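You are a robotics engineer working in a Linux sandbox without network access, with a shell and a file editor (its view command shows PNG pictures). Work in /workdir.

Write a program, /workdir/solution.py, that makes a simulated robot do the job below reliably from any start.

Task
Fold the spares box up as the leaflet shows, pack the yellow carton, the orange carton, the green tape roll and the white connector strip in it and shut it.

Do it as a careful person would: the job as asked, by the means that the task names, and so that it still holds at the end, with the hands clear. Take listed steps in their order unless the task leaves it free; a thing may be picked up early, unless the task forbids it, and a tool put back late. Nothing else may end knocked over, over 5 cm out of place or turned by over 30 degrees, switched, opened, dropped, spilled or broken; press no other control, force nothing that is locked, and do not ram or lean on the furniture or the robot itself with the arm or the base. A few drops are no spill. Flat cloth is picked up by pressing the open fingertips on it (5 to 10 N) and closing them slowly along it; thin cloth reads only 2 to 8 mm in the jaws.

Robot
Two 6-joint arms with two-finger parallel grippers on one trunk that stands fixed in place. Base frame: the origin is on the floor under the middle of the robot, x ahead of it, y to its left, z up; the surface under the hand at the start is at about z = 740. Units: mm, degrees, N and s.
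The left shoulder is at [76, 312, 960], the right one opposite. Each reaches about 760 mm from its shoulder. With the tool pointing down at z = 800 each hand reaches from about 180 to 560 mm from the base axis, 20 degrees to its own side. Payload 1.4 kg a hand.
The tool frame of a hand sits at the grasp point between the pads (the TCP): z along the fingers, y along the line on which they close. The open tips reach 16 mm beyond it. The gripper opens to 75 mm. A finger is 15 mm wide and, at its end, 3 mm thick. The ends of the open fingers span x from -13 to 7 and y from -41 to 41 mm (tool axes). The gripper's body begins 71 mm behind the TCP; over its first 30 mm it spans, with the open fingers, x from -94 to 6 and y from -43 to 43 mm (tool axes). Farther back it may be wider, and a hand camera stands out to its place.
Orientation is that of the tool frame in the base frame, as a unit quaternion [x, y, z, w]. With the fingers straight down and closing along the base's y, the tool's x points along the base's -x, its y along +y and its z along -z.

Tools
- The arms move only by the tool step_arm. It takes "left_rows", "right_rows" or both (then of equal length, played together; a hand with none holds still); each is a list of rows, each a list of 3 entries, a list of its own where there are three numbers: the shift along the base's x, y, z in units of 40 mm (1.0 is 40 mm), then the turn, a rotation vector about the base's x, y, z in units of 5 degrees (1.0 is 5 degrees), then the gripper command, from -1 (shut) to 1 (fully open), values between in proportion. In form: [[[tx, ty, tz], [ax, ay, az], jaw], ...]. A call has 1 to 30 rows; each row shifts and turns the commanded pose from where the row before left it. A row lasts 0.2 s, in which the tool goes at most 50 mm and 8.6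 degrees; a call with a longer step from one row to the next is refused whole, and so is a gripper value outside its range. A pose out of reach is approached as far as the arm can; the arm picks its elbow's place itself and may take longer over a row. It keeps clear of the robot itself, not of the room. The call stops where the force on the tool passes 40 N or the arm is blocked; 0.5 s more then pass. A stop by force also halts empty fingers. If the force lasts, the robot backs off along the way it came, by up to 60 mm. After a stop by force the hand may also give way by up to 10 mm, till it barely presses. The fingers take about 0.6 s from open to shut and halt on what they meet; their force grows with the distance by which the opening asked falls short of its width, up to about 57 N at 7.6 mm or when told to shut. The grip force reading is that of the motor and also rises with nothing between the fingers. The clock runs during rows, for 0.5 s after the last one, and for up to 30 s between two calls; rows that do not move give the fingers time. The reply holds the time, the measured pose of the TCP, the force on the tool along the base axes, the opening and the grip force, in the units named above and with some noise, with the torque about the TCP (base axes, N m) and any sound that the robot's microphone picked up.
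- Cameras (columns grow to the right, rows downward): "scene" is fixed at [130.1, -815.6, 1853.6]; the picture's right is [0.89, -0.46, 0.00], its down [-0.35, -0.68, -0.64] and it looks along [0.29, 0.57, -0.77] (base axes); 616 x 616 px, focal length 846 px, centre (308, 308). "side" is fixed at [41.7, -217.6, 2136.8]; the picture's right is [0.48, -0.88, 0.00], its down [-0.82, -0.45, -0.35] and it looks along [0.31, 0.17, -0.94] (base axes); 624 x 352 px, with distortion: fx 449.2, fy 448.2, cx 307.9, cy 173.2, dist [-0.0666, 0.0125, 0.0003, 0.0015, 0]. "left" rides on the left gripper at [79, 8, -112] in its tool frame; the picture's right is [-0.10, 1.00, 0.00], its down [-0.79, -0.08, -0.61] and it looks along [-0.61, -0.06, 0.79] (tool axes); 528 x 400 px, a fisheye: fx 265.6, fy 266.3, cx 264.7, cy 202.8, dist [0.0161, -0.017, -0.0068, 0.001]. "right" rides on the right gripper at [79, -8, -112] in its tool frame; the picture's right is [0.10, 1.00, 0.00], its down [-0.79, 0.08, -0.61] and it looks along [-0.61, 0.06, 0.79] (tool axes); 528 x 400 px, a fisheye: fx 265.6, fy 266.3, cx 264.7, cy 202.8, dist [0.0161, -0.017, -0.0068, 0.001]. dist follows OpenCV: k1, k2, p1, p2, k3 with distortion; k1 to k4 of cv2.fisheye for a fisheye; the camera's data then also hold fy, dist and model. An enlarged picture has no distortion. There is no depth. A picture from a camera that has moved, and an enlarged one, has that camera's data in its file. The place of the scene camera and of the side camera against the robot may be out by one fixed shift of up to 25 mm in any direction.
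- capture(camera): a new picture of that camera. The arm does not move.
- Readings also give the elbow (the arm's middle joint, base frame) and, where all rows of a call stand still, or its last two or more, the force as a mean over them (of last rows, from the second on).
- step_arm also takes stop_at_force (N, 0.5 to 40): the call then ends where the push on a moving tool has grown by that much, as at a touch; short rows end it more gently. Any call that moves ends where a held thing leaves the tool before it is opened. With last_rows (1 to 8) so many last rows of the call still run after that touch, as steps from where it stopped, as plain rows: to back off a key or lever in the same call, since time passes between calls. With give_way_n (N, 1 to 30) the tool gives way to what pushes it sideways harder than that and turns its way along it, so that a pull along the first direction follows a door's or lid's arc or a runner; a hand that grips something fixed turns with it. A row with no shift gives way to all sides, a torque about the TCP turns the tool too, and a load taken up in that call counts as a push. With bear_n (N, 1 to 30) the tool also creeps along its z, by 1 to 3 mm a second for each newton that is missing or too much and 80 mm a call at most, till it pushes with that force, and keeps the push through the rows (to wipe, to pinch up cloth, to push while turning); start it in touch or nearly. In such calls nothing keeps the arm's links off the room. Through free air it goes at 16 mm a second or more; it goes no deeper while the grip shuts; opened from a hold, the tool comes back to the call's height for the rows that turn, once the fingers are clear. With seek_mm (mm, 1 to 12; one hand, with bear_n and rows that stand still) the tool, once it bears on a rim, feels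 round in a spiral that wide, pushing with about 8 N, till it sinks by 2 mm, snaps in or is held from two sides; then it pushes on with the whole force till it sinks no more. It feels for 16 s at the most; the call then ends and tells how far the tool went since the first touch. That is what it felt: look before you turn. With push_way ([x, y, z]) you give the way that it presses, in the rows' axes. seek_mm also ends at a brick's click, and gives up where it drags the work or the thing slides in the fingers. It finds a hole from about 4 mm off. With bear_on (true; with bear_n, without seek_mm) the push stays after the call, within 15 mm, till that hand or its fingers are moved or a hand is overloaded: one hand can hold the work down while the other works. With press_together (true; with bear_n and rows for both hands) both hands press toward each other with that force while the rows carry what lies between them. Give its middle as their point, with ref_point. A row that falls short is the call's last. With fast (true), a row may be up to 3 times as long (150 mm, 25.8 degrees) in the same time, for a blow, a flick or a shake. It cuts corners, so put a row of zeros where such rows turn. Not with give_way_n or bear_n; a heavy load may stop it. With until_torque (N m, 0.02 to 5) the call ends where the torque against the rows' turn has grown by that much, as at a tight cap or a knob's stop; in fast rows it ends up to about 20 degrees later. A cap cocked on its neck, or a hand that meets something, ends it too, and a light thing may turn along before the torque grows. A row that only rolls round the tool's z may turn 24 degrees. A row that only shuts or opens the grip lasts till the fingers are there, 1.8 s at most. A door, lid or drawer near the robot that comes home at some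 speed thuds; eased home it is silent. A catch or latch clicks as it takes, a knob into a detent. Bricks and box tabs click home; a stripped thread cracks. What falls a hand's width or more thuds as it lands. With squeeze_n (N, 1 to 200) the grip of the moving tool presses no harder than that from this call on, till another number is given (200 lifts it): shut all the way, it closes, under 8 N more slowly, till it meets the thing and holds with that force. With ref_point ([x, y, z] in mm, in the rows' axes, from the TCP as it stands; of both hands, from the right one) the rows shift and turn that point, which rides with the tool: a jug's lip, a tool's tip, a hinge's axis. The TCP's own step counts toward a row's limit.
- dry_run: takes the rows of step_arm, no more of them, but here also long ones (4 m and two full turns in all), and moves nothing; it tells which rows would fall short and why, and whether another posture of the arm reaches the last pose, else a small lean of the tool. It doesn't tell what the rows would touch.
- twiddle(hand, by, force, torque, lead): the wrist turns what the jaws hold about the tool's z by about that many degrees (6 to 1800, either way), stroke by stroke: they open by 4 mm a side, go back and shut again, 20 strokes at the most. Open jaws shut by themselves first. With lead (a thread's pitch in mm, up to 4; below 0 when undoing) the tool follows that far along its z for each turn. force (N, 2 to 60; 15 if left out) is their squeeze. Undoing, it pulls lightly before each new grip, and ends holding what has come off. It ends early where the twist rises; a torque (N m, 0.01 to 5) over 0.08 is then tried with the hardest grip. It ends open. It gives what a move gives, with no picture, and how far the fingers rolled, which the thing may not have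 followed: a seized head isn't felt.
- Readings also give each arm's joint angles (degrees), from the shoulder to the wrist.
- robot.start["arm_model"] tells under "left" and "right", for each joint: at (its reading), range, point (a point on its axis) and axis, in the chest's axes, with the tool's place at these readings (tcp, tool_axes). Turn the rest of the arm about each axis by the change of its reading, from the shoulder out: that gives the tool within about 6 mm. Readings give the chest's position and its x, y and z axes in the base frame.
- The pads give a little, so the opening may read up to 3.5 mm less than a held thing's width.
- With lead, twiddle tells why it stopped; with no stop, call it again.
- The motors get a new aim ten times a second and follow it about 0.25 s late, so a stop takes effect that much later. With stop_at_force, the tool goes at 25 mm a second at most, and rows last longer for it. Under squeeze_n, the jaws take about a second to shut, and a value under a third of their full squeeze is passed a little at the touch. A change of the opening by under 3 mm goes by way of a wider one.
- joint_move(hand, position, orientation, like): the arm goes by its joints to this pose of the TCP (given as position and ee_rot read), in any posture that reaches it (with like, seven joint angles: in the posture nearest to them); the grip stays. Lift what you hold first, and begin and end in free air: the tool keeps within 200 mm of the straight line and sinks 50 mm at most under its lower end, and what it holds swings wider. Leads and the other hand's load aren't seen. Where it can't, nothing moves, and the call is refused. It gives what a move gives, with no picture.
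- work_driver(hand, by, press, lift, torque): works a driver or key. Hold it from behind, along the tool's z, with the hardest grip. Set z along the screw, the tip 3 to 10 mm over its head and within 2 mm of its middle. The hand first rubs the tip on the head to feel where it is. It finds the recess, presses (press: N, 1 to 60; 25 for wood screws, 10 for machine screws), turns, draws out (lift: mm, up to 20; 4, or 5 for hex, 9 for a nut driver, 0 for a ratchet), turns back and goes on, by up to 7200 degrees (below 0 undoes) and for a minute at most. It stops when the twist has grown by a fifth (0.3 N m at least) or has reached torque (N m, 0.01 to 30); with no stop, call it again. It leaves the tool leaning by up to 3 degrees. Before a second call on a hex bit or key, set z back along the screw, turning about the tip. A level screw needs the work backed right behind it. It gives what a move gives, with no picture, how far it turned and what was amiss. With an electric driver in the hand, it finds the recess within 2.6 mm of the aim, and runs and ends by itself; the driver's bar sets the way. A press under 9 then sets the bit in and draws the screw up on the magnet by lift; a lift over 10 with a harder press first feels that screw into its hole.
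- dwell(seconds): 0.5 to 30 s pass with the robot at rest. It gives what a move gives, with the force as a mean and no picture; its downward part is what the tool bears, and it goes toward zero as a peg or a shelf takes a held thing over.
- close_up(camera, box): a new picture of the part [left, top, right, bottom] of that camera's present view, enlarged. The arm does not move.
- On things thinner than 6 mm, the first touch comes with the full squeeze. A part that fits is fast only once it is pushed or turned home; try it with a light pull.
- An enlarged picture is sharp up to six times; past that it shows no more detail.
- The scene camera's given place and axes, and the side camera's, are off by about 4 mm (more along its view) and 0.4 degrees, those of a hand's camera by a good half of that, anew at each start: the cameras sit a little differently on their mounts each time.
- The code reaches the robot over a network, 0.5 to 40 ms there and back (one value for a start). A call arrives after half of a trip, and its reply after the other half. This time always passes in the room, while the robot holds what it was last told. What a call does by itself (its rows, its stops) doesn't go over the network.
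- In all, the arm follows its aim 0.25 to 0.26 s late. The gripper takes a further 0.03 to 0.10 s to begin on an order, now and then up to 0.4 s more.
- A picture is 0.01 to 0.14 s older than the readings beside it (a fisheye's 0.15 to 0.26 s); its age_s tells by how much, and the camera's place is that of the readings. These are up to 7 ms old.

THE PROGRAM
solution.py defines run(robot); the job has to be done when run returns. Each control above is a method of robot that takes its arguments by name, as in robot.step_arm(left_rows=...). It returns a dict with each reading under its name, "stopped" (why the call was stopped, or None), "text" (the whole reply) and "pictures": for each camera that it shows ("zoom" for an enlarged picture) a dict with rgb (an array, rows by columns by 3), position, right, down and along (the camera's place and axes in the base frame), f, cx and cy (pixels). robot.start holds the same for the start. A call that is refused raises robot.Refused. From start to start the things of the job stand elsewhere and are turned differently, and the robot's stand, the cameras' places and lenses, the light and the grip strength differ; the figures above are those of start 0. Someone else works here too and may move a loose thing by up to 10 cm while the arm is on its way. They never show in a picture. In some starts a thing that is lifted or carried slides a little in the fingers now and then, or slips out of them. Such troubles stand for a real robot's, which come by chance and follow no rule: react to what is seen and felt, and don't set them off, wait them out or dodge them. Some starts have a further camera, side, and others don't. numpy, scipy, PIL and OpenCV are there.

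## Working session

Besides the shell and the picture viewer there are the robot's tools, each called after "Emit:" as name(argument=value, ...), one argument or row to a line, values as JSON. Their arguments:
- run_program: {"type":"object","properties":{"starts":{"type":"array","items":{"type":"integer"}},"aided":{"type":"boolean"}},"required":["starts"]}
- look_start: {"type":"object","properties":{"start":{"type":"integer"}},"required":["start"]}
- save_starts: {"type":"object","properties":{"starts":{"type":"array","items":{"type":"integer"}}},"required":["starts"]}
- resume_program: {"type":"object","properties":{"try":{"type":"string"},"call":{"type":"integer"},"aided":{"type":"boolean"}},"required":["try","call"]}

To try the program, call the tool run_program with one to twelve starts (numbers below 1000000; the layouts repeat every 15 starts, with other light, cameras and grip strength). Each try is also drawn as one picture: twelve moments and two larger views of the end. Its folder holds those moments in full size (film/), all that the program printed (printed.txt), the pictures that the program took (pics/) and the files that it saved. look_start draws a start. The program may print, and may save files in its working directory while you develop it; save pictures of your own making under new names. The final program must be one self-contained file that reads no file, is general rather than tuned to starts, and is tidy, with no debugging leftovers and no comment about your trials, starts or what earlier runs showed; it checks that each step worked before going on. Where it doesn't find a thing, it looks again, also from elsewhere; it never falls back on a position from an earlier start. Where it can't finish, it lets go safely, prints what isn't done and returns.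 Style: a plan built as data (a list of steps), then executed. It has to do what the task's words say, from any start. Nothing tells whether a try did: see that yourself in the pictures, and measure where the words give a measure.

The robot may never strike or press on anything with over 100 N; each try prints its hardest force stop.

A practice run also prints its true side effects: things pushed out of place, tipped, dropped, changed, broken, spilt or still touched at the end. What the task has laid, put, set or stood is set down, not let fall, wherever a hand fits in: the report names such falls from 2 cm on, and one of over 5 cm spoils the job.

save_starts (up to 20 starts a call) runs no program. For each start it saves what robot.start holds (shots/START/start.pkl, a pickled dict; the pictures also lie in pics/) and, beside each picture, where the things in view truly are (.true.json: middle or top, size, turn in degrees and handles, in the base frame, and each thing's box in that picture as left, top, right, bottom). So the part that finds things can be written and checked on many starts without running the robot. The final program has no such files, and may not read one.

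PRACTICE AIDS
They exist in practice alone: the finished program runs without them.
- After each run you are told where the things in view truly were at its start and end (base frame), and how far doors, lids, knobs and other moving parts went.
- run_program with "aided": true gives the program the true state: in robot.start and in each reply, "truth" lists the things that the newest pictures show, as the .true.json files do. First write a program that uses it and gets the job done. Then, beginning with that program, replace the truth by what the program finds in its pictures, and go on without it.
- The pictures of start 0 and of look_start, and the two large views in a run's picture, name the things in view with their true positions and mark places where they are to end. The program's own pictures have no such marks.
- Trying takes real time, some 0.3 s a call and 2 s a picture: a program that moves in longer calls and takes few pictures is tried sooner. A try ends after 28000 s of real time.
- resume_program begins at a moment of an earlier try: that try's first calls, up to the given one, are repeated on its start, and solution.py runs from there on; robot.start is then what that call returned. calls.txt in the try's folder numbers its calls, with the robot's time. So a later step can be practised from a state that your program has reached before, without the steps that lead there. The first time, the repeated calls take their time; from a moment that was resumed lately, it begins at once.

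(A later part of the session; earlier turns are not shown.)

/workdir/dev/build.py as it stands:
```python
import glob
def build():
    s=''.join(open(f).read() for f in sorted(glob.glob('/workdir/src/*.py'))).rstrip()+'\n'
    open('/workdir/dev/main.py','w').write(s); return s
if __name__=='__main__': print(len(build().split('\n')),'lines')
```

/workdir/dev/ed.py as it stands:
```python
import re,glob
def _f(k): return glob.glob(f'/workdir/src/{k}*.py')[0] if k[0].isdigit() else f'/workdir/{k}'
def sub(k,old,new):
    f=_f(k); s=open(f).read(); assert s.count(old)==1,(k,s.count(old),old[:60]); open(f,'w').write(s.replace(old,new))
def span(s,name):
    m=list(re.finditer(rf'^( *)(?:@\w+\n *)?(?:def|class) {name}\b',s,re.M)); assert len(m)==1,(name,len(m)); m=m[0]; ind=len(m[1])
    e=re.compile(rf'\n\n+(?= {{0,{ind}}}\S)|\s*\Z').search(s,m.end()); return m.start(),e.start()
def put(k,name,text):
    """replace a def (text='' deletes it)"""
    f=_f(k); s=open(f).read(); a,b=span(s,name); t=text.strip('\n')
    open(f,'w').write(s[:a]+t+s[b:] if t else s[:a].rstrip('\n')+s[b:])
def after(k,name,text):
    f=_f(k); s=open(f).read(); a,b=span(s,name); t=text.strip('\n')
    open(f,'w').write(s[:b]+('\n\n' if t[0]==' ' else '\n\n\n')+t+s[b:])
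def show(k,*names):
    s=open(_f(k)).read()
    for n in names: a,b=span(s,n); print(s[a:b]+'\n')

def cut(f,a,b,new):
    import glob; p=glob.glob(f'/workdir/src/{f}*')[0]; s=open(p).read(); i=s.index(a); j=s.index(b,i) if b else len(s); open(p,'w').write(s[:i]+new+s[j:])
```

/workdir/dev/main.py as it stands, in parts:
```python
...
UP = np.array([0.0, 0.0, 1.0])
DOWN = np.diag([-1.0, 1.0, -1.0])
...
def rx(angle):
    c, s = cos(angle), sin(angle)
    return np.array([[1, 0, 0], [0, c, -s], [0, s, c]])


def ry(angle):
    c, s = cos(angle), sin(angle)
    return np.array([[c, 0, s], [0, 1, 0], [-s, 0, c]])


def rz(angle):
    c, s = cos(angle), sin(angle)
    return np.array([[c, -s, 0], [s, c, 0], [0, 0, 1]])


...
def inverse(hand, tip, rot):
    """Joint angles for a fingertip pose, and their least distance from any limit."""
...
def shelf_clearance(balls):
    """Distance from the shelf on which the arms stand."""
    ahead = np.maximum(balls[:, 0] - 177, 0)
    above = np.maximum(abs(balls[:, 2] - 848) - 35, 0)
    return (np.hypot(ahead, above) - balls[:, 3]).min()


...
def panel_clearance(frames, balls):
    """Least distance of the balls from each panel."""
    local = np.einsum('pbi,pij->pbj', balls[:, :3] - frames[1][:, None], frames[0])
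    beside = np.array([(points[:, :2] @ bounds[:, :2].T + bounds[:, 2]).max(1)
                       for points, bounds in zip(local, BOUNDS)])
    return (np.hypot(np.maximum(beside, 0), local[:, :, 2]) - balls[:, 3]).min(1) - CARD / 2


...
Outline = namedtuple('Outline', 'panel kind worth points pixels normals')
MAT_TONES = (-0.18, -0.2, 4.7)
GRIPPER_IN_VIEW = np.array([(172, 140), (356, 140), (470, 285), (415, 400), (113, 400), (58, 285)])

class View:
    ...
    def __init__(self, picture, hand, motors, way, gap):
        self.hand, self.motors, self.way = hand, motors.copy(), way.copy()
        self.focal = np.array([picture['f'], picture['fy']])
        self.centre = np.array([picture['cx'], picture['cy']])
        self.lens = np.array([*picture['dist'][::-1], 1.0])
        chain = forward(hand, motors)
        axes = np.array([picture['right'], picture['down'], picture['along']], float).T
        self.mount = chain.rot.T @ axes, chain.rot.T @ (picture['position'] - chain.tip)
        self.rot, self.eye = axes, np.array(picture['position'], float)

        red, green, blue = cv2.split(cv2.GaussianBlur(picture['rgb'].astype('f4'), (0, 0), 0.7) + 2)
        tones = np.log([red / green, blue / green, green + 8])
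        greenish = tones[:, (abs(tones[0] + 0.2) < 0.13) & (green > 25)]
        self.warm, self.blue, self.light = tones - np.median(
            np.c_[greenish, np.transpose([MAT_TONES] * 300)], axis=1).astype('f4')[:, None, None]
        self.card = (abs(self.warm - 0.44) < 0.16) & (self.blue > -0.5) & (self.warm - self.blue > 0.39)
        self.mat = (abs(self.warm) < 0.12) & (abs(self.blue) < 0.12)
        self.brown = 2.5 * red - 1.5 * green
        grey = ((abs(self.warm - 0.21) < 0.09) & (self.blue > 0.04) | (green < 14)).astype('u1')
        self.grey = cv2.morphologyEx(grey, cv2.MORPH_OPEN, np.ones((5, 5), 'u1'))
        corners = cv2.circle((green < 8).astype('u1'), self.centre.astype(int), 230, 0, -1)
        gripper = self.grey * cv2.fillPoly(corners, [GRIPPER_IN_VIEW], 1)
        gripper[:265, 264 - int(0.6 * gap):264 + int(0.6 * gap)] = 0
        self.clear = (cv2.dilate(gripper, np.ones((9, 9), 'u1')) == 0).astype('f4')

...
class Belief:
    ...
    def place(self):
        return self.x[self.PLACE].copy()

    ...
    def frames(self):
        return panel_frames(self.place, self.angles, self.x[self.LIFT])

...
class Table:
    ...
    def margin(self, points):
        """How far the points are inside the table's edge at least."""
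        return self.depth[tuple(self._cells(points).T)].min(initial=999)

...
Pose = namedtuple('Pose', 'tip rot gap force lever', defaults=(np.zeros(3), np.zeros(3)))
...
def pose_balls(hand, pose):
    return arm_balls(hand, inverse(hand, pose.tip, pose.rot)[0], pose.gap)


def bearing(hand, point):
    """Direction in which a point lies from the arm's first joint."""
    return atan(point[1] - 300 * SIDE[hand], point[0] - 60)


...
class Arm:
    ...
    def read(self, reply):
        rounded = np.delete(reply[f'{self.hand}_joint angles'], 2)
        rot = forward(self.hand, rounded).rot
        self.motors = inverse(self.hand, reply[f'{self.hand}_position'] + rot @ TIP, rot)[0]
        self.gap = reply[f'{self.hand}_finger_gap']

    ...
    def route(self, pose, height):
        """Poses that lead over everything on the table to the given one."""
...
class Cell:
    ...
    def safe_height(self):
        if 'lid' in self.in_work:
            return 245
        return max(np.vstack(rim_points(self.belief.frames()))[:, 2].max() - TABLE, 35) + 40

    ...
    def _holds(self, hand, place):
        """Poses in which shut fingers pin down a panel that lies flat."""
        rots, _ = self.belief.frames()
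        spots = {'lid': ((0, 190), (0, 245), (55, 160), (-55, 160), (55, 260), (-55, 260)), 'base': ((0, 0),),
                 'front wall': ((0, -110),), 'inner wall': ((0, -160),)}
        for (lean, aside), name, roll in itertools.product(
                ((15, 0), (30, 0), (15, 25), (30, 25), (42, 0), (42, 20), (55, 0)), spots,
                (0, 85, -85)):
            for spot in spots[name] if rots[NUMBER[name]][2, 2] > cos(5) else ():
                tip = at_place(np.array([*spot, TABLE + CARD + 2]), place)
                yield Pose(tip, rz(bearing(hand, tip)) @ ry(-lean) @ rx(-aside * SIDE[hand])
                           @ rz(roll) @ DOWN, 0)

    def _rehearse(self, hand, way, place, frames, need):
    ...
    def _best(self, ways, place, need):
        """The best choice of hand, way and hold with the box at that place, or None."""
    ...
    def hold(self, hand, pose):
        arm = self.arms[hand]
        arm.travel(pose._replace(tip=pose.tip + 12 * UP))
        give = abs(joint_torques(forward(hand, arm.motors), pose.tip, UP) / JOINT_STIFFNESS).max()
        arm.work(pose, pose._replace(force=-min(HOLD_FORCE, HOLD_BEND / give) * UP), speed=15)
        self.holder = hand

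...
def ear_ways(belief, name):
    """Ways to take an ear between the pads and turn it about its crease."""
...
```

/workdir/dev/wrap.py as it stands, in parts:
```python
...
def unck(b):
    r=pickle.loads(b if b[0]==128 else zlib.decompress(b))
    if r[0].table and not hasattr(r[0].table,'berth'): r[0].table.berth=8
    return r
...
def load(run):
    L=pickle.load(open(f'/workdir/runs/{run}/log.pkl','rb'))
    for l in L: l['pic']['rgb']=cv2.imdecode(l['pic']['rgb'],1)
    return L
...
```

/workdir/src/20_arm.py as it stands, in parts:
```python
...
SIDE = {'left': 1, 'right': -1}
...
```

View /workdir/dev/a.png

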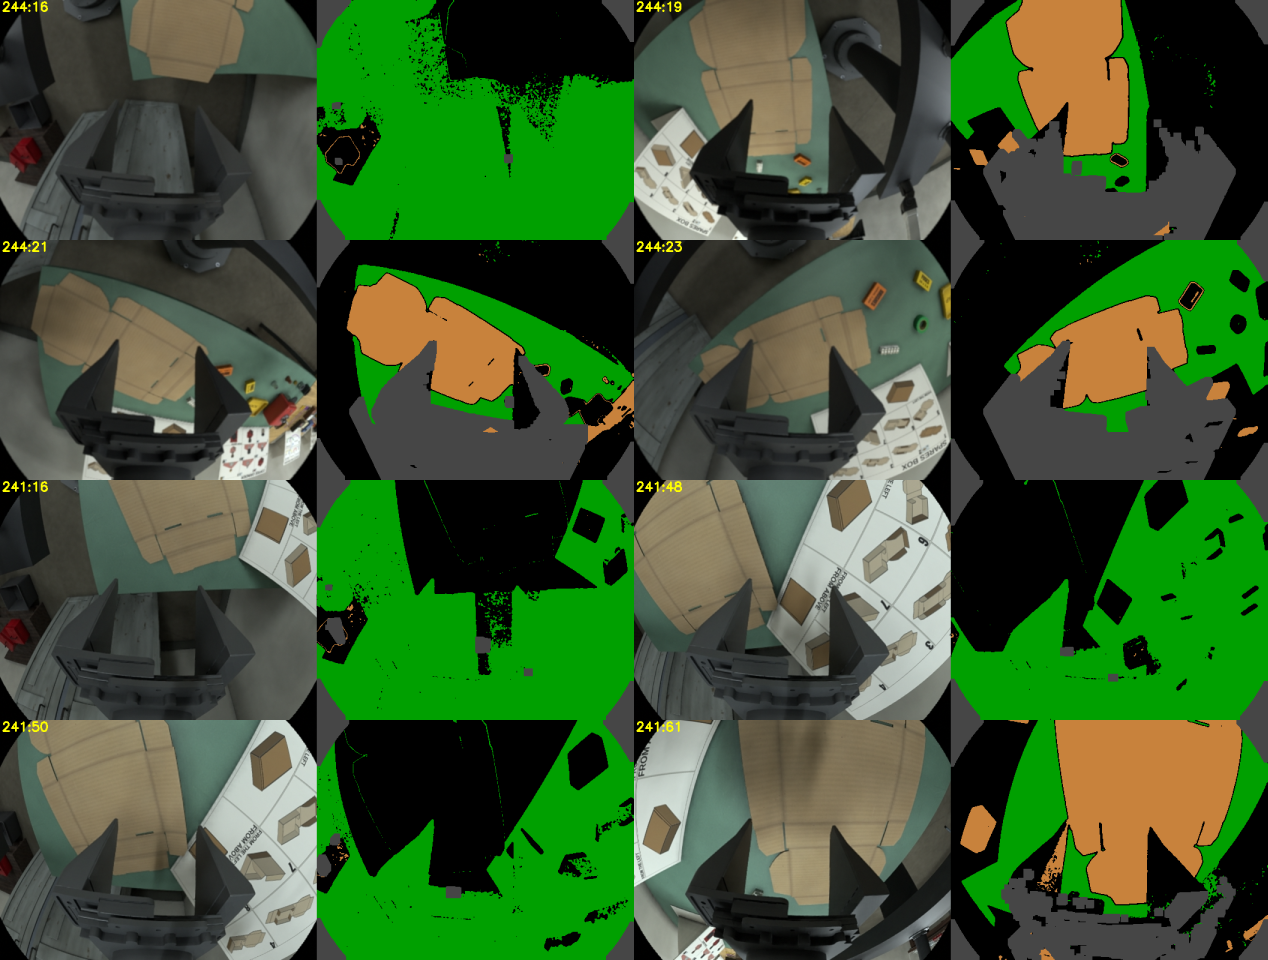

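```bash
cd /workdir/dev; export OMP_NUM_THREADS=1 OPENBLAS_NUM_THREADS=1
cat > tone.py <<'EOF'
import glob
from wrap import *
np.set_printoptions(precision=3)
rows=[]
for d in sorted(glob.glob('/workdir/runs/1[123][5789]_start*/log.pkl')):
    run=d.split('/')[-2]; L=pickle.load(open(d,'rb'))
    if len(L)<10: continue
    for l in L[:10]+L[10::6]:
        rgb=cv2.imdecode(l['pic']['rgb'],1); red,green,blue=cv2.split(cv2.GaussianBlur(rgb.astype('f4'),(0,0),.7)[::2,::2]+2)
        t=np.log([red/green,blue/green,green+8])
        g=rgb[300:390,190:340].reshape(-1,3).astype(float); g=g[g[:,1]>np.median(g[:,1])].mean(0)+2; gt=np.log([g[0]/g[1],g[2]/g[1],g[1]+8])
        old=t[:,(abs(t[0]+.2)<.13)&(green>25)]; old=np.median(np.c_[old,np.transpose([MAT_TONES]*75)],axis=1)
        m=(abs(t[0]-gt[0]+.2)<.09)&(abs(t[1]-gt[1]+.17)<.11)&(green>25); new=np.median(t[:,m],axis=1) if m.any() else np.zeros(3)
        rows.append((run,l['hand'],l['n'],*gt,*old,*new,m.sum()))
pickle.dump(rows,open('/tmp/tone.pkl','wb'))
A=np.array([r[3:] for r in rows]); print(len(A))
P=lambda x:np.percentile(x,[0,.5,2,10,50,90,98,99.5,100])
for k,n in enumerate('warm blue light'.split()): print(n,'grip',P(A[:,k]),'\n   old-grip',P(A[:,3+k]-A[:,k]),'\n   new-grip',P(A[:,6+k]-A[:,k]),'\n   old-new',P(A[:,3+k]-A[:,6+k]))
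print(P(A[:,9]))
print(Counter((r[0],r[1][0]) for r in rows if abs(r[6]-r[9])>.03))
EOF
time python3 tone.py
```

```text
1673
warm grip [-0.165 -0.092 -0.062 -0.022  0.047  0.117  0.177  0.208  0.286] 
   old-grip [-0.384 -0.342 -0.31  -0.275 -0.225 -0.157 -0.118 -0.102 -0.023] 
   new-grip [-0.285 -0.281 -0.276 -0.25  -0.219 -0.159 -0.134 -0.126 -0.116] 
   old-new [-0.238 -0.173 -0.132 -0.042  0.     0.008  0.025  0.045  0.209]
blue grip [-0.386 -0.307 -0.258 -0.189 -0.112 -0.054 -0.02   0.009  0.031] 
   old-grip [-0.165 -0.155 -0.15  -0.136 -0.099 -0.031  0.044  0.089  0.181] 
   new-grip [-0.179 -0.156 -0.151 -0.137 -0.103 -0.074 -0.066 -0.064 -0.063] 
   old-new [-0.034 -0.012 -0.002 -0.     0.     0.057  0.162  0.206  0.315]
light grip [3.117 3.454 3.563 3.813 4.143 4.401 4.555 4.644 4.838] 
   old-grip [-0.076  0.101  0.166  0.326  0.544  0.786  1.03   1.21   1.333] 
   new-grip [-0.581 -0.332 -0.19   0.119  0.506  0.767  0.967  1.148  1.331] 
   old-new [-0.295 -0.189 -0.083 -0.01   0.001  0.391  0.778  0.942  1.094]
[    4.      23.72    83.44   491.8   9374.   16968.8  20207.12 23724.16 27911.  ]
Counter({('137_start241', 'r'): 7, ('118_start61', 'r'): 6, ('125_start222', 'l'): 5, ('128_start226', 'r'): 5, ('118_start60', 'l'): 4, ('118_start60', 'r'): 4, ('128_start232', 'r'): 4, ('137_start247', 'r'): 4, ('115_start1', 'r'): 3, ('115_start8', 'r'): 3, ('119_start81', 'r'): 3, ('125_start212', 'r'): 3, ('125_start217', 'r'): 3, ('125_start223', 'l'): 3, ('128_start228', 'l'): 3, ('137_start240', 'l'): 3, ('115_start13', 'l'): 2, ('115_start13', 'r'): 2, ('115_start4', 'l'): 2, ('115_start8', 'l'): 2, ('115_start9', 'r'): 2, ('118_start61', 'l'): 2, ('118_start63', 'r'): 2, ('118_start67', 'r'): 2, ('118_start69', 'r'): 2, ('118_start70', 'r'): 2, ('118_start72',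 'r'): 2, ('119_start75', 'r'): 2, ('119_start79', 'l'): 2, ('119_start80', 'l'): 2, ('119_start83', 'r'): 2, ('119_start88', 'r'): 2, ('125_start211', 'l'): 2, ('125_start211', 'r'): 2, ('125_start218', 'r'): 2, ('125_start219', 'r'): 2, ('125_start221', 'l'): 2, ('125_start223', 'r'): 2, ('125_start224', 'r'): 2, ('128_start225', 'r'): 2, ('128_start229', 'l'): 2, ('128_start229', 'r'): 2, ('128_start230', 'l'): 2, ('128_start231', 'r'): 2, ('128_start232', 'l'): 2, ('128_start233', 'l'): 2, ('128_start233', 'r'): 2, ('128_start234', 'l'): 2, ('128_start235', 'l'): 2, ('128_start239', 'l'): 2, ('129_start239', 'r'): 2, ('137_start236', 'l'): 2, ('137_start237', 'l'): 2, ('137_start238', 'l'): 2, ('137_start238', 'r'): 2, ('137_start240', 'r'): 2, ('137_start241', 'l'): 2, ('137_start243', 'l'): 2, ('137_start245', 'r'): 2, ('137_start248', 'r'): 2, ('115_start11', 'l'): 1, ('115_start6', 'l'): 1, ('115_start6', 'r'): 1, ('115_start9', 'l'): 1, ('118_start63', 'l'): 1, ('118_start64', 'l'): 1, ('118_start64', 'r'): 1, ('118_start67', 'l'): 1, ('118_start68', 'l'): 1, ('118_start69', 'l'): 1, ('118_start70', 'l'): 1, ('118_start71', 'l'): 1, ('118_start72', 'l'): 1, ('118_start73', 'l'): 1, ('118_start74', 'l'): 1, ('118_start74', 'r'): 1, ('119_start75', 'l'): 1, ('119_start77', 'l'): 1, ('119_start77', 'r'): 1, ('119_start78', 'l'): 1, ('119_start79', 'r'): 1, ('119_start80', 'r'): 1, ('119_start81', 'l'): 1, ('119_start83', 'l'): 1, ('119_start85', 'l'): 1, ('119_start85', 'r'): 1, ('119_start88', 'l'): 1, ('119_start89', 'l'): 1, ('119_start89', 'r'): 1, ('125_start212', 'l'): 1, ('125_start213', 'l'): 1, ('125_start214', 'l'): 1, ('125_start216', 'l'): 1, ('125_start216', 'r'): 1, ('125_start217', 'l'): 1, ('125_start218', 'l'): 1, ('125_start219', 'l'): 1, ('125_start221',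 'r'): 1, ('125_start222', 'r'): 1, ('125_start224', 'l'): 1, ('128_start225', 'l'): 1, ('128_start226', 'l'): 1, ('128_start227', 'l'): 1, ('128_start227', 'r'): 1, ('128_start230', 'r'): 1, ('128_start231', 'l'): 1, ('128_start234', 'r'): 1, ('128_start235', 'r'): 1, ('128_start239', 'r'): 1, ('137_start237', 'r'): 1, ('137_start242', 'l'): 1, ('137_start242', 'r'): 1, ('137_start244', 'l'): 1, ('137_start244', 'r'): 1, ('137_start245', 'l'): 1, ('137_start246', 'l'): 1, ('137_start247', 'l'): 1, ('137_start248', 'l'): 1})
real	0m13.036s
user	0m10.606s
sys	0m1.095s
```

```bash
cd /workdir/dev; export OMP_NUM_THREADS=1 OPENBLAS_NUM_THREADS=1
cat > h2.py <<'EOF'
from wrap import *
ims=[]
for a in sys.argv[1:]:
    r,s,ns=a.split(':'); L={l['n']:l for l in pickle.load(open(f'/workdir/runs/{r}_start{s}/log.pkl','rb'))}
    for n in map(int,ns.split(',')):
        n=min(L,key=lambda k:abs(k-n)); rgb=cv2.imdecode(L[n]['pic']['rgb'],1); red,green,blue=cv2.split(cv2.GaussianBlur(rgb.astype('f4'),(0,0),.7)+2)
        t=np.log([red/green,blue/green])[:,green>25]; h=np.histogram2d(t[1],t[0],(80,100),((-.6,.2),(-.5,.5)))[0]
        im=cv2.resize(cv2.applyColorMap((np.log1p(h)/np.log(3000)*255).clip(0,255).astype('u1'),cv2.COLORMAP_JET),(200,160),interpolation=0); cv2.drawMarker(im,(100,120),(255,255,255))
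        p=cv2.resize(rgb[...,::-1],(211,160),interpolation=cv2.INTER_AREA); cv2.putText(p,f'{s}:{n}',(3,14),0,.5,(0,255,255),1); ims.append(np.hstack([p,im]))
ims+=[ims[0]*0]*(-len(ims)%3); cv2.imwrite('a.png',np.vstack([np.hstack(ims[i:i+3]) for i in range(0,len(ims),3)]))
EOF
python3 h2.py 137:244:16,19,21 137:241:16,48,61 118:60:4,16,200 125:222:4,9,600 128:226:16,50,700
```

```text
(no output)
```

View /workdir/dev/a.png

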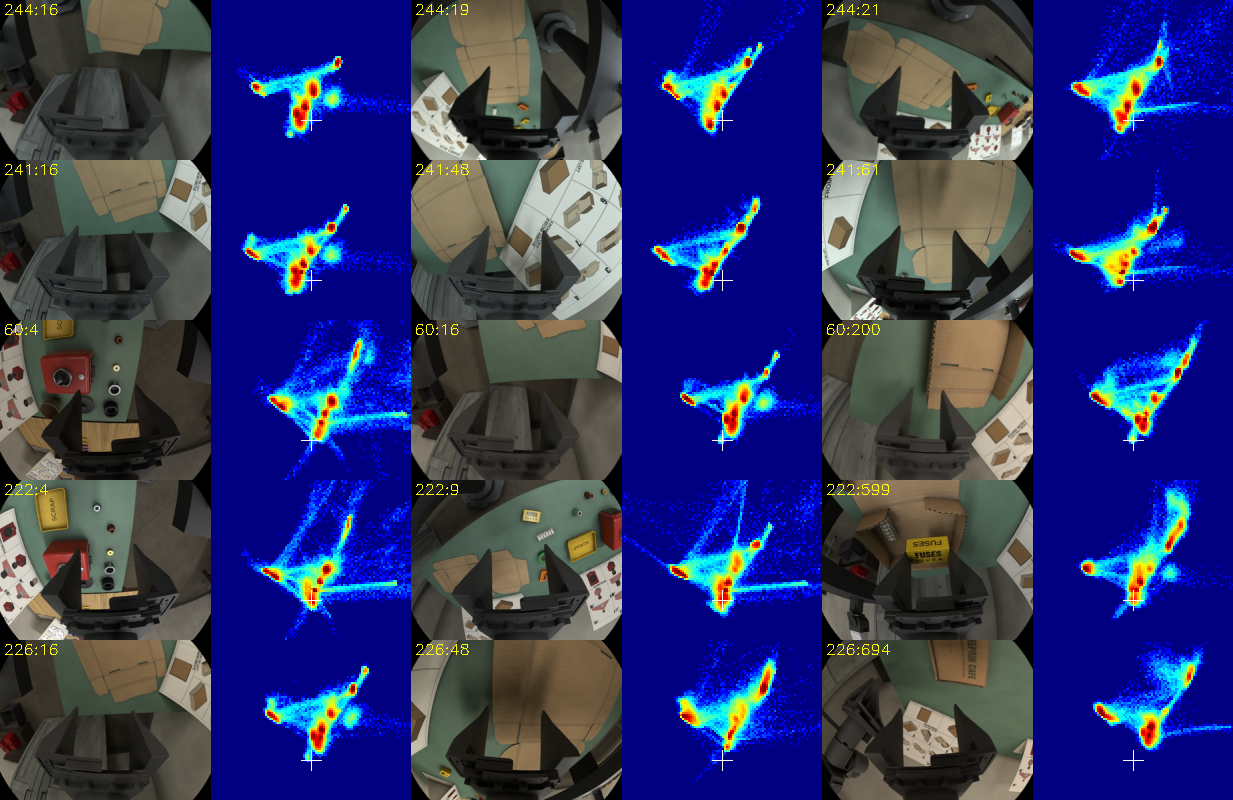

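```bash
cd /workdir/dev; export OMP_NUM_THREADS=1 OPENBLAS_NUM_THREADS=1
cat > tone.py <<'EOF'
import glob
from wrap import *
np.set_printoptions(precision=3)
rows=[]
for d in sorted(glob.glob('/workdir/runs/1[0123]?_start*/log.pkl')):
    run=d.split('/')[-2]; L=pickle.load(open(d,'rb'))
    if len(L)<10: continue
    for l in L[:10]+L[10::4]:
        rgb=cv2.imdecode(l['pic']['rgb'],1); red,green,blue=cv2.split(cv2.GaussianBlur(rgb.astype('f4'),(0,0),.7)+2)
        t=np.log([red/green,blue/green,green+8])
        gt=np.median(t[:,270:360,170:360],axis=(1,2))
        old=t[:,(abs(t[0]+.2)<.13)&(green>25)]; old=np.median(np.c_[old,np.transpose([MAT_TONES]*300)],axis=1)
        m=(abs(t[0]-gt[0]+.24)<.14)&(green>25)&(t[1]<gt[1]-.0); new=np.median(np.c_[t[:,m],np.transpose([(gt[0]-.21,gt[1]-.12,4.7)]*300)],axis=1)
        rows.append((run,l['hand'],l['n'],*gt,*old,*new,m.sum()))
pickle.dump(rows,open('/tmp/tone.pkl','wb'))
A=np.array([r[3:] for r in rows]); print(len(A))
P=lambda x:np.percentile(x,[0,.1,.5,2,10,50,90,98,99.5,99.9,100])
key=[(r[0],r[1]) for r in rows]; med={k:np.median(A[[x==k for x in key]],0) for k in set(key)}; M=np.array([med[k] for k in key])
for k,n in enumerate('warm blue'.split()): print(n,'grip',P(A[:,k]),'\n   new',P(A[:,6+k]),'\n   new-grip',P(A[:,6+k]-A[:,k]),'\n   old-new',P(A[:,3+k]-A[:,6+k]),'\n   old-cam',P(A[:,3+k]-M[:,6+k]),'\n   new-cam',P(A[:,6+k]-M[:,6+k]),'\n   grip-cam',P(A[:,k]-M[:,k]))
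print(P(A[:,9]))
print([(r[0],r[2],r[-1],round(r[9]-m[6],2),round(r[10]-m[7],2)) for r,m in zip(rows,M) if max(abs(r[9]-m[6]),abs(r[10]-m[7]))>.055])
EOF
time python3 tone.py | sed 's/np.float64//g; s/np.int64//g' | cut -c1-2500
```

```text
2980
warm grip [-0.091 -0.077 -0.067 -0.033 -0.007  0.049  0.104  0.154  0.192  0.225  0.265] 
   new [-0.309 -0.302 -0.288 -0.246 -0.226 -0.18  -0.134 -0.076 -0.033  0.009  0.043] 
   new-grip [-0.317 -0.296 -0.285 -0.272 -0.253 -0.227 -0.205 -0.189 -0.179 -0.161 -0.13 ] 
   old-new [-0.126 -0.11  -0.083 -0.056 -0.002  0.     0.009  0.026  0.036  0.195  0.209] 
   old-cam [-0.025 -0.023 -0.019 -0.016 -0.01   0.001  0.021  0.036  0.042  0.187  0.204] 
   new-cam [-0.029 -0.022 -0.019 -0.015 -0.01   0.     0.018  0.064  0.091  0.11   0.126] 
   grip-cam [-0.04  -0.035 -0.032 -0.022 -0.013  0.     0.024  0.046  0.059  0.074  0.112]
blue grip [-0.361 -0.338 -0.316 -0.272 -0.217 -0.124 -0.051 -0.021  0.013  0.03   0.038] 
   new [-0.457 -0.436 -0.392 -0.326 -0.255 -0.207 -0.167 -0.134 -0.119 -0.106 -0.095] 
   new-grip [-0.178 -0.169 -0.159 -0.15  -0.135 -0.093 -0.016 -0.008 -0.005 -0.004 -0.003] 
   old-new [-0.014 -0.008 -0.002 -0.001 -0.     0.     0.019  0.095  0.154  0.178  0.2  ] 
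   old-cam [-0.062 -0.023 -0.018 -0.012 -0.006  0.003  0.017  0.027  0.034  0.081  0.114] 
   new-cam [-0.188 -0.174 -0.141 -0.082 -0.01   0.     0.01   0.018  0.023  0.027  0.037] 
   grip-cam [-0.184 -0.16  -0.14  -0.114 -0.087  0.     0.042  0.08   0.097  0.108  0.121]
[   185.       325.404    650.53    2422.04   14722.5    43151.5    72330.     90835.46  102948.5   118057.022 120295.   ]
[('108_start10', 28, (3738), (0.0), (-0.07)), ('108_start10', 60, (15008), (0.09), (-0.08)), ('108_start10', 184, (357), (0.05), (-0.08)), ('108_start10', 753, (3212), (-0.0), (-0.06)), ('109_start10', 28, (3742), (0.0), (-0.07)), ('113_start12', 28, (1137), (0.07), (-0.06)), ('113_start12', 112, (4056), (0.06), (-0.08)), ('113_start12', 268, (8277), (0.07), (-0.08)), ('113_start12', 457, (1863), (0.1), (-0.12)), ('113_start12', 547, (4405), (0.06), (-0.15)), ('113_start3', 82, (11106), (0.01), (-0.07)), ('113_start3', 362, (4035), (0.02), (-0.08)), ('115_start13', 148, (1391), (0.07), (-0.03)), ('115_start4', 4, (2965), (0.06), (-0.04)), ('115_start8', 432, (4312), (0.07), (-0.13)), ('115_start8', 550, (11075), (0.02), (-0.07)), ('116_start33', 548, (1162), (0.02), (-0.09)), ('116_start41', 715, (956), (0.07), (-0.13)), ('118_start60', 4, (1761), (0.1), (-0.04)), ('118_start60', 130, (3232), (0.07), (-0.02)), ('118_start60', 895, (1381), (0.03), (-0.07)), ('118_start60', 953, (830), (0.06), (-0.15)), ('118_start61', 4, (2555), (0.07), (-0.04)), ('118_start61', 19, (2662), (0.06), (-0.02)), ('118_start61', 28, (2865), (0.02), (-0.07)), ('118_start61', 67, (8036), (0.06), (-0.01)), ('118_start61', 142, (2779), (0.11), (-0.12)), ('118_start61', 188, (5727), (0.02), (-0.07)), ('118_start61', 637, (5315), (0.09), (-0.13)), ('118_start63', 655, (4484), (0.03), (-0.12)), ('118_start69', 432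, (3593), (0.08), (-0.12)), ('118_start69', 564, (2499), (0.01), (-0.07)), ('118_start69', 636, (3006), (0.05), (-0.11)), ('118_start71', 572, (2186), (0.02), (-0.07)), ('118_start71', 584, (2275), (0.07), (-0.11)), ('118_start72', 25, (2865), (0.07), (-0.03)), ('118_start72', 28, (512), (0.1), (-0.12)), ('118_start72', 85, (3986), (0.04), (-0.12)), ('118_start72', 123, (4275), (0.08), (-0.12)), ('118_start73', 125, (1030), (0.06), (-0.04)), ('118_start73', 148, (1771), (0.06), (-0.08)), ('118_start73', 327, (3547), (0.04), (-0.1)), ('118_start73', 417, (623), (0.06), (-0.07)), ('118_start74', 105, (15395), (0.06), (-0.03)), ('119_start75', 645, (1019), (0.08), (-0.16)), ('119_start77', 207, (820), (0.11), (-0.07)), ('119_start77', 485, (1626), (0.09), (-0.05)), ('119_start77', 514, (1673), (0.06), (-0.04)), ('119_start77', 811, (5203), (0.07), (-0.14)), ('119_start81', 688, (2438), (0.0), (-0.1)), ('119_start89', 107, (652), (0.08), (-0.09)), ('119_start89', 338, (3473), (0.07), (-0.12)), ('119_start89', 545, (629), (0.06), (-0.08)), ('119_start89', 609, (2035), (0.03), (-0.0
real	0m29.595s
user	0m27.345s
sys	0m0.921s
```

```bash
cd /workdir/dev; export OMP_NUM_THREADS=1 OPENBLAS_NUM_THREADS=1
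python3 - <<'EOF'
s=open('tone.py').read()
s=s.replace("m=(abs(t[0]-gt[0]+.24)<.14)&(green>25)&(t[1]<gt[1]-.0); new=np.median(np.c_[t[:,m],np.transpose([(gt[0]-.21,gt[1]-.12,4.7)]*300)],axis=1)",
"m=(abs(t[0]-gt[0]+.25)<.11)&(green>25); new=np.median(np.c_[t[:,m],np.transpose([(gt[0]-.25,-.2,4.7)]*300)],axis=1)")
s+="print(P(np.array([m[6] for m in med.values()])),P(np.array([m[7] for m in med.values()])))\n"
open('tone.py','w').write(s)
EOF
time python3 tone.py | sed 's/np.float64//g; s/np.int64//g' | cut -c1-1500
```

```text
2980
warm grip [-0.091 -0.077 -0.067 -0.033 -0.007  0.049  0.104  0.154  0.192  0.225  0.265] 
   new [-0.309 -0.302 -0.285 -0.247 -0.225 -0.179 -0.135 -0.098 -0.064 -0.052 -0.041] 
   new-grip [-0.336 -0.313 -0.291 -0.274 -0.253 -0.227 -0.205 -0.192 -0.183 -0.176 -0.17 ] 
   old-new [-0.041 -0.035 -0.02  -0.006 -0.001  0.     0.002  0.005  0.022  0.196  0.21 ] 
   old-cam [-0.026 -0.022 -0.02  -0.017 -0.011  0.     0.019  0.035  0.042  0.184  0.201] 
   new-cam [-0.026 -0.022 -0.02  -0.017 -0.011  0.     0.018  0.034  0.04   0.044  0.051] 
   grip-cam [-0.04  -0.035 -0.032 -0.022 -0.013  0.     0.024  0.046  0.059  0.074  0.112]
blue grip [-0.361 -0.338 -0.316 -0.272 -0.217 -0.124 -0.051 -0.021  0.013  0.03   0.038] 
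   new [-0.309 -0.302 -0.294 -0.279 -0.244 -0.202 -0.164 -0.132 -0.116 -0.094 -0.086] 
   new-grip [-0.178 -0.17  -0.16  -0.15  -0.135 -0.092  0.004  0.036  0.059  0.088  0.091] 
   old-new [-0.017 -0.015 -0.006 -0.001 -0.    -0.     0.     0.002  0.01   0.078  0.116] 
   old-cam [-0.067 -0.03  -0.02  -0.014 -0.009  0.     0.013  0.024  0.032  0.079  0.114] 
   new-cam [-0.069 -0.037 -0.021 -0.014 -0.009  0.     0.013  0.024  0.03   0.035  0.04 ] 
   grip-cam [-0.184 -0.16  -0.14  -0.114 -0.087  0.     0.042  0.08   0.097  0.108  0.121]
[  4216.      6263.698  11276.02   16512.08   26422.4    47548.5    73443.9    90793.94  105589.02  117297.661 118856.   ]
[('125_start217', 106, (7505), (0.03), (-0.07))]
[-0.292 -0.292 -0.289 -0.248 -0.224 -0.178 -0.142 -0.118 -0.078 -0.068 -0.066] [-0.291 -0.29  -0.287 -0.27  -0.242 -0.206 -0.166 -0.128 -0.119 -0.117 -0.116]
real	0m28.567s
user	0m27.857s
sys	0m0.595s
```

```bash
cd /workdir/dev; export OMP_NUM_THREADS=1 OPENBLAS_NUM_THREADS=1
python3 - <<'EOF'
from ed import *
sub('40','''        greenish = tones[:, (abs(tones[0] + 0.2) < 0.13) & (green > 25)]
        self.warm, self.blue, self.light = tones - np.median(
            np.c_[greenish, np.transpose([MAT_TONES] * 300)], axis=1).astype('f4')[:, None, None]
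''','''        neutral = np.median(tones[0][GRIPPER_BODY])
        greenish = tones[:, (abs(tones[0] - neutral - MAT_TONES[0]) < 0.11) & (green > 25)]
        usual = np.transpose([np.add(MAT_TONES, (neutral, 0, 0))] * 300)
        self.warm, self.blue, self.light = tones - np.median(np.c_[greenish, usual], axis=1).astype('f4')[:, None, None]
''')
sub('40','MAT_TONES = (-0.18, -0.2, 4.7)\n','MAT_TONES = (-0.25, -0.2, 4.7)  # the first is taken against the grey gripper\nGRIPPER_BODY = np.s_[270:360, 170:360]\n')
EOF
python3 build.py; sed -n 228,236p ../runs/137_start246/calls.txt
python3 - <<'EOF'
from wrap import *
c,tr=unck(pickle.load(open('/workdir/runs/137_start246/ck.pkl','rb'))[228])
ch=c._best(ear_ways(c.belief,'right back ear'),c.belief.place,5)
print(ch.hand,ch.hold.tip,(ch.hold.tip-np.r_[c.belief.place[:2],740])@rz(c.belief.place[2]),c.table.margin(ch.hold.tip[None]),c.holder,c.safe_height())
a=c.arms['left']; print(a.goal.tip,a.aim,c.arms['right'].goal.tip)
for p in a.route(ch.hold._replace(tip=ch.hold.tip+12*UP),c.safe_height()):
    b=pose_balls('left',p); print(p.tip,inverse('left',p.tip,p.rot),round(shelf_clearance(b)),round(panel_clearance(c.belief.frames(),b).min()))
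EOF
```

```text
2238 lines
228 612.4 s capture
229 619.1 s step_arm
230 625.3 s step_arm
231 627.2 s step_arm
232 628.0 s step_arm
233 632.9 s step_arm
234 632.9 s capture
235 635.2 s step_arm
236 635.2 s capture
right [300.1  64.2 744.8] [-55.  260.    4.8] -25.0 None 91.1896373900247
[300. 340. 950.] [ -7.4   1.2 103.8  71.4  89.3 -11.4] [ 433.7 -170.2  841.1]
[300. 340. 950.] (array([ -8. ,   3.3, 104.4,  72.3,  90. ,  -8. ]), np.float64(15.684702680279912)) 136 279
[310.4 323.9 938.1] (array([ -2.9,   3.9, 106.3,  68.6,  90.2, -13.7]), np.float64(19.40075826472119)) 139 257
[319.8 306.1 926.5] (array([  2.1,   4.5, 108.2,  64.9,  90.4, -19.5]), np.float64(23.11759904776038)) 143 236
[327.9 286.7 915.1] (array([  7.2,   5.1, 110.1,  61.2,  90.5, -25.2]), np.float64(26.834439829457565)) 147 214
[334.3 265.6 904.1] (array([ 12.3,   5.6, 112. ,  57.4,  90.7, -30.9]), np.float64(30.551280609221706)) 148 195
[339.  243.2 893.4] (array([ 17.4,   6.2, 113.8,  53.7,  90.9, -36.7]), np.float64(34.268121386444875)) 145 174
[341.5 219.4 883.1] (array([ 22.5,   6.8, 115.7,  50. ,  91.1, -42.4]), np.float64(37.984962160496195)) 144 154
[341.7 194.5 873.2] (array([ 27.6,   7.4, 117.6,  46.3,  91.3, -48.1]), np.float64(41.70180293071567)) 134 136
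[339.3 168.8 863.8] (array([ 32.6,   8. , 119.5,  42.6,  91.5, -53.9]), np.float64(45.418643696407855)) 124 122
[334.  142.6 854.9] (array([ 37.7,   8.6, 121.4,  38.9,  91.6, -59.6]), np.float64(49.13548445683372)) 107 111
[325.8 116.1 846.4] (array([ 42.8,   9.2, 123.3,  35.1,  91.8, -65.3]), np.float64(51.69550108096817)) 82 102
[314.6  89.9 838.6] (array([ 47.9,   9.8, 125.2,  31.4,  92. , -71. ]), np.float64(46.95125514613932)) 57 95
[300.1  64.2 831.2] (array([ 53. ,  10.4, 127.1,  27.7,  92.2, -76.8]), np.float64(41.2211049843025)) 33 87
[300.1  64.2 756.8] (array([ 53. ,  22.6, 133. ,   9.6,  92.2, -76.8]), np.float64(41.221104984302485)) 17 13
```

```bash
cd /workdir/dev; export OMP_NUM_THREADS=1 OPENBLAS_NUM_THREADS=1
python3 - <<'EOF'
from ed import *
sub('60','''                yield Pose(tip, rz(bearing(hand, tip)) @ ry(-lean) @ rx(-aside * SIDE[hand])
                           @ rz(roll) @ DOWN, 0)
''','''                if self.table.margin(tip[None]) >= 10:
                    yield Pose(tip, rz(bearing(hand, tip)) @ ry(-lean) @ rx(-aside * SIDE[hand]) @ rz(roll) @ DOWN, 0)
''')
sub('60','pin down a panel that lies flat."""','pin down a panel where it lies flat on the table."""')
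EOF
python3 build.py; cat ../src/20_arm.py; grep -v NOFIT ../runs/137_start242/trace.txt | sed -n '/step 6/,/step 7/p' | cut -c1-230; grep -B12 -A6 FAILED ../runs/137_start247/trace.txt | cut -c1-230
```

```text
2238 lines
# ---------------------------------------------------------------- arm model

SIDE = {'left': 1, 'right': -1}
OTHER = {'left': 'right', 'right': 'left'}
JOINT_LOW = np.array([-148.0, -88, 2, -88, 2, -118])
JOINT_HIGH = np.array([173.0, 118, 175, 88, 178, 118])
JOINT_FRICTION = np.array([0.4, 1.5, 0.95, 1.1, 1.05, 1.0])  # as lag behind the aim
JOINT_STIFFNESS = np.array([80.0, 80, 80, 10, 10, 10]) * RAD  # N m per degree
TIP = np.array([0.0, 0.0, 16.0])  # the fingertips in the tool frame
PALM = np.array([-94.0, 0.0, -87.0])  # the far edge of the gripper's body, from the fingertips
EYE = np.array([79.0, 0.0, -128.0])  # the hand's camera, from the fingertips
WRIST_TO_TIP = np.array([44.0, 0.0, 182.3])
UPPER_ARM, FOREARM = 264.0, 252.24
JAW_OPEN = 75.0

Chain = namedtuple('Chain', 'tip rot points axes wrist')


def forward(hand, q):
    """Fingertip pose, with a point on each joint's axis and that axis."""
    s = SIDE[hand]
    root = np.array([60.0, 300 * s, 960])
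    swing = rz(-s * q[0])
    shoulder = root + 20 * swing[:, 0]
    elbow = shoulder + swing @ ry(q[1]) @ [0, 0, UPPER_ARM]
    pitch = elbow + swing @ ry(q[1] + q[2] - 90) @ [245, 0, 60]
    wrist = swing @ ry(q[1] + q[2] + q[3] - 180)
    centre = pitch - 74 * wrist[:, 2]
    rot = wrist @ rx(s * (q[4] - 90)) @ rz(s * q[5]) @ DOWN
    points = np.array([root, shoulder, elbow, pitch, centre, centre])
    axes = np.array([-s * UP, *[swing[:, 1]] * 3, s * wrist[:, 0], -s * rot[:, 2]])
    return Chain(centre + rot @ WRIST_TO_TIP, rot, points, axes, wrist)


def inverse(hand, tip, rot):
    """Joint angles for a fingertip pose, and their least distance from any limit."""
    s = SIDE[hand]
    x, y, z = tip - rot @ WRIST_TO_TIP - (60, 300 * s, 960)
    azimuth = atan(y, x)
    m = rz(-azimuth) @ rot @ DOWN
    pitch = atan(m[0, 2], m[2, 2])
    lean = atan(-m[1, 2], math.hypot(m[1, 0], m[1, 1]))
    out = math.hypot(x, y) - 20 + 74 * sin(pitch)
    z += 74 * cos(pitch)
    bend = (out * out + z * z - UPPER_ARM ** 2 - FOREARM ** 2) / (2 * UPPER_ARM * FOREARM)
    bend = math.acos(min(1.0, max(-1.0, bend))) / RAD
    q2 = atan(out, z) - atan(FOREARM * sin(bend), UPPER_ARM + FOREARM * cos(bend))
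    q3 = bend + 13.76
    q = np.array([-s * azimuth, q2, q3, pitch - q2 - q3 + 180, 90 + s * lean,
                  s * atan(m[1, 0], m[1, 1])])
    stretch = UPPER_ARM + FOREARM - math.hypot(out, z)
    return q, min(stretch / 2, (q - JOINT_LOW).min(), (JOINT_HIGH - q).min())


def joint_torques(chain, point, force):
    """Torque (N m) about each joint of a force that acts at a point of the hand."""
    return (np.cross(point - chain.points, force) * chain.axes).sum(1) / 1000


def _row_of_balls(start, end, radius, count):
    return [[*p, radius] for p in np.linspace(start, end, count)]


FINGER_BALLS = np.array(_row_of_balls((1, 2, -6), (1, 12, -78), 6, 5)
                        + _row_of_balls((-8, 2, -6), (-86, 12, -78), 6, 7))
HAND_BALLS = np.array(
    [[x, y, -96, 13] for x in (-82, -57, -31, -6) for y in (-31, 0, 31)]
    + _row_of_balls((-44, 0, -125), (-44, 0, -200), 31, 4)
    + _row_of_balls((0, 0, -140), (60, 0, -140), 9, 3) + [[88, 0, -139, 26]])
WRIST_BALLS = np.array([[65, 0, 0, 46], [25, 0, 50, 44], [0, 0, 74, 44]], float)


def hand_balls(tip, rot, gap):
    """Balls (x, y, z, radius) that fill the gripper and its camera."""
    finger = FINGER_BALLS + (0, gap / 2, 0, 0)
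    balls = np.vstack([finger, finger * (1, -1, 1, 1), HAND_BALLS])
    balls[:, :3] = balls[:, :3] @ rot.T + tip
    return balls


def arm_balls(hand, q, gap):
    """Balls that fill the gripper, the wrist and the forearm."""
    chain = forward(hand, q)
    wrist = WRIST_BALLS.copy()
    wrist[:, :3] = wrist[:, :3] @ chain.wrist.T + chain.points[4]
    return np.vstack([hand_balls(chain.tip, chain.rot, gap), wrist,
                      _row_of_balls(chain.points[3], chain.points[2], 40, 6)])


def clearance(first, second):
    return (cdist(first[:, :3], second[:, :3]) - first[:, 3:] - second[:, 3]).min()


def shelf_clearance(balls):
    """Distance from the shelf on which the arms stand."""
    ahead = np.maximum(balls[:, 0] - 177, 0)
    above = np.maximum(abs(balls[:, 2] - 848) - 35, 0)
    return (np.hypot(ahead, above) - balls[:, 3]).min()


CK 322 step 6
[r slide 458,-240,7 m20] 330   r g44/0N(-4,-2,-4) | g2/59N(-4,-2,-6) | g44/0N(4,0,2)
332 seen 456,-241,7 /465,-233,8 t0 l=0/? [166.  284.2]
[r llw m76] 347   r g44/0N(-5,-1,2) llw1 | g40/16N(-3,1,2) llw4 | g40/15N(1,2,-1) llw9 | g40/13N(2,2,-1) llw16 | g39/11N(3,2,-1) llw27 | g37/14N(3,2,-1) llw30 | g55/0N(3,1,-2) llw13
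349 seen 458,-237,6 /468,-233,7 t0 llw=9/13 [110.3 138.5]
[r llw m104] 364   r g43/0N(0,12,3) llw13 | g38/15N(0,15,2) llw15 | g37/14N(4,15,-1) llw20 | g36/14N(5,15,-1) llw27 | g37/11N(6,15,-1) llw37 | g36/10N(7,15,-1) llw41 | g54/0N(-1,-1,-1) llw20
366 seen 460,-236,5 /469,-233,6 t0 llw=18/20 [104.2 139.4]
[r llw m302]    !! 373 row 4 (right): force 40 N  
      lag r 0,3,1,-3,-2,2 mm -8,2,-23 q 62,35,122,0,118,-39 g35/27
377   r g2/59N(4,3,6) llw53 | g2/58N(5,4,2) llw93 | g40/0N(-2,-2,-2) llw49
380 seen 458,-237,5 /471,-233,6 t0 llw=48/49 [141.3 160.1]
[l llw m469 held] 396   l g0/45N(15,1,-3) llw136 | g0/45N(0,-1,2)F0,0,-4 llw148 | g0/45N(-1,3,-4) llw88
398 seen 465,-241,2 /474,-233,3 t0 llw=88/? [205.8 236.6]
[l llw m465 held] 412   l g0/45N(0,-1,1) llw132 | g0/45N(-6,1,3)F4,0,-6 llw147 | g0/45N(-2,3,-4) llw88
414 seen 466,-242,2 /475,-234,2 t0 llw=88/? [200.  241.6]
[l llw m465 held] 429   l g0/40N(0,1,0) llw129 | g0/39N(5,-1,0)F5,0,-5 llw133 | g0/40N(-1,4,-5) llw88
431 seen 469,-243,-3 /479,-235,-2 t0 llw=89/? [201.5 245.5]
[l llw m442 held] 445   l g0/46N(7,-2,0) llw138 | g0/45N(-2,0,3)F2,0,-4 llw148 | g0/45N(2,0,0) llw88
447 seen 470,-244,-3 /479,-235,-2 t0 llw=88/? [193.5 232.9]
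[r llw m456 held] 468   r g0/41N(5,1,-3) llw142 | g0/40N(-2,-1,2)F2,-1,-3 llw156 | g0/41N(-3,1,-3) llw94
470 seen 470,-239,-3 /478,-235,-2 t0 llw=93/94 [127.5 145.7]
[r slide 450,-268,12 m20] 480   r g44/0N(-8,0,-2) | g2/59N(-6,0,-3) | g44/0N(1,-1,0)
482 seen 448,-275,13 /456,-266,14 t0 l=0/? [176.5 273.9]
[r rlw m168] 500   r g44/2N(1,-3,-1) rlw0 | g40/13N(-4,-3,-1) rlw4 | g40/12N(-8,-4,-3) rlw9 | g40/10N(-9,-4,-3) rlw16 | g30/0N(-14,-4,-6) rlw6 | g27/0N(-10,-1,-10) rlw6 | g55/0N(9,0,4) rlw6
502 seen 453,-264,12 /461,-260,13 t0 rlw=16/6 [135.5 153.5]
[r rlw m215] 515   r g42/0N(-1,-2,0) rlw8 | g38/15N(-6,-2,0) rlw12 | g38/15N(-9,-2,-2) rlw17 | g38/14N(-10,-2,-3) rlw24 | g37/10N(-13,-2,-5) rlw34 | g36/15N(-9,0,-8) rlw70 | g55/0N(7,1,6) rlw39
517 seen 461,-259,12 /471,-253,13 t0 rlw=38/39 [155.5 164.9]

FAILED at 517 the right lid wing does not stay folded
523 seen 459,-262,13 /471,-253,13 t0 rlw=38/? [178.5 221.5]
[r rlw m279] 539   r g34/0N(-3,-1,-1) rlw41 | g22/2N(-13,-2,0) rlw60 | g20/3N(-17,-2,-4) rlw67 | g21/2N(-18,-2,-5) rlw74 | g20/0N(-20,-2,-7) rlw84 | g20/0N(-12,2,-12) rlw116 | g54/0N(8,0,4) rlw68
541 seen 472,-254,12 /481,-249,13 t0 rlw=67/68 [172. 177.]
[l rlw m449 held] 557   l g0/45N(-8,6,-12) rlw144 | g0/45N(-1,5,-2)F-1,-2,-2 rlw154 | g0/45N(-3,3,-7) rlw92
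560 seen 469,-256,13 /480,-249,15 t0 rlw=90/? [197.  224.4]
CK 560 step 7
      lag r 0,-3,3,0,-2,0 mm -14,6,0 q -7,4,102,75,93,-8 g75/75
   !! 403 row 3 (left): the arm was blocked (hand on something outside) 
      lag l 0,5,3,9,4,-1 mm -52,57,-84 q 34,65,67,8,68,-6 g0/0
   !! 404 row 6 (left): the arm was blocked (hand on something outside) 
      lag l 1,4,3,8,4,0 mm -52,44,-75 q 34,65,67,8,67,-4 g0/0
   !! 406 row 3 (left): the arm was blocked (hand on something outside) 
      lag l 0,6,4,11,5,-2 mm -63,67,-93 q 34,65,68,7,67,-6 g0/0
   !! 407 row 7 (left): the arm was blocked (hand on something outside) 
      lag l 0,4,3,8,4,0 mm -54,44,-75 q 34,65,67,7,67,-4 g0/0
   !! 408 row 6 (left): the arm was blocked (hand on something outside) 
      lag l 0,4,3,8,4,-2 mm -47,52,-76 q 34,65,67,7,67,-6 g0/0

FAILED at 408 the left hand met too much force
414 seen 451,-329,-16 /451,-327,-16 t0 llw=50/? [183.  242.4]
[r llw m447 held] 432   r g0/38N(10,0,-3) llw135 | g0/39N(-1,0,0)F0,0,-4 llw148 | g0/39N(0,0,0) llw88
434 seen 455,-329,-17 /452,-328,-16 t0 llw=88/88 [150.  175.6]
[r llw m454 held] 454   r g0/43N(7,-1,-5) llw140 | g0/43N(1,0,1)F1,1,-3 llw155 | g0/44N(1,-1,-1) llw93
456 seen 456,-331,-17 /452,-330,-16 t0 llw=93/93 [127.  145.4]
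[r slide 436,-330,-1 m20] 465   r g44/0N(-3,0,-3) | g2/55N(-4,-1,-2) | g44/0N(4,2,0)
```

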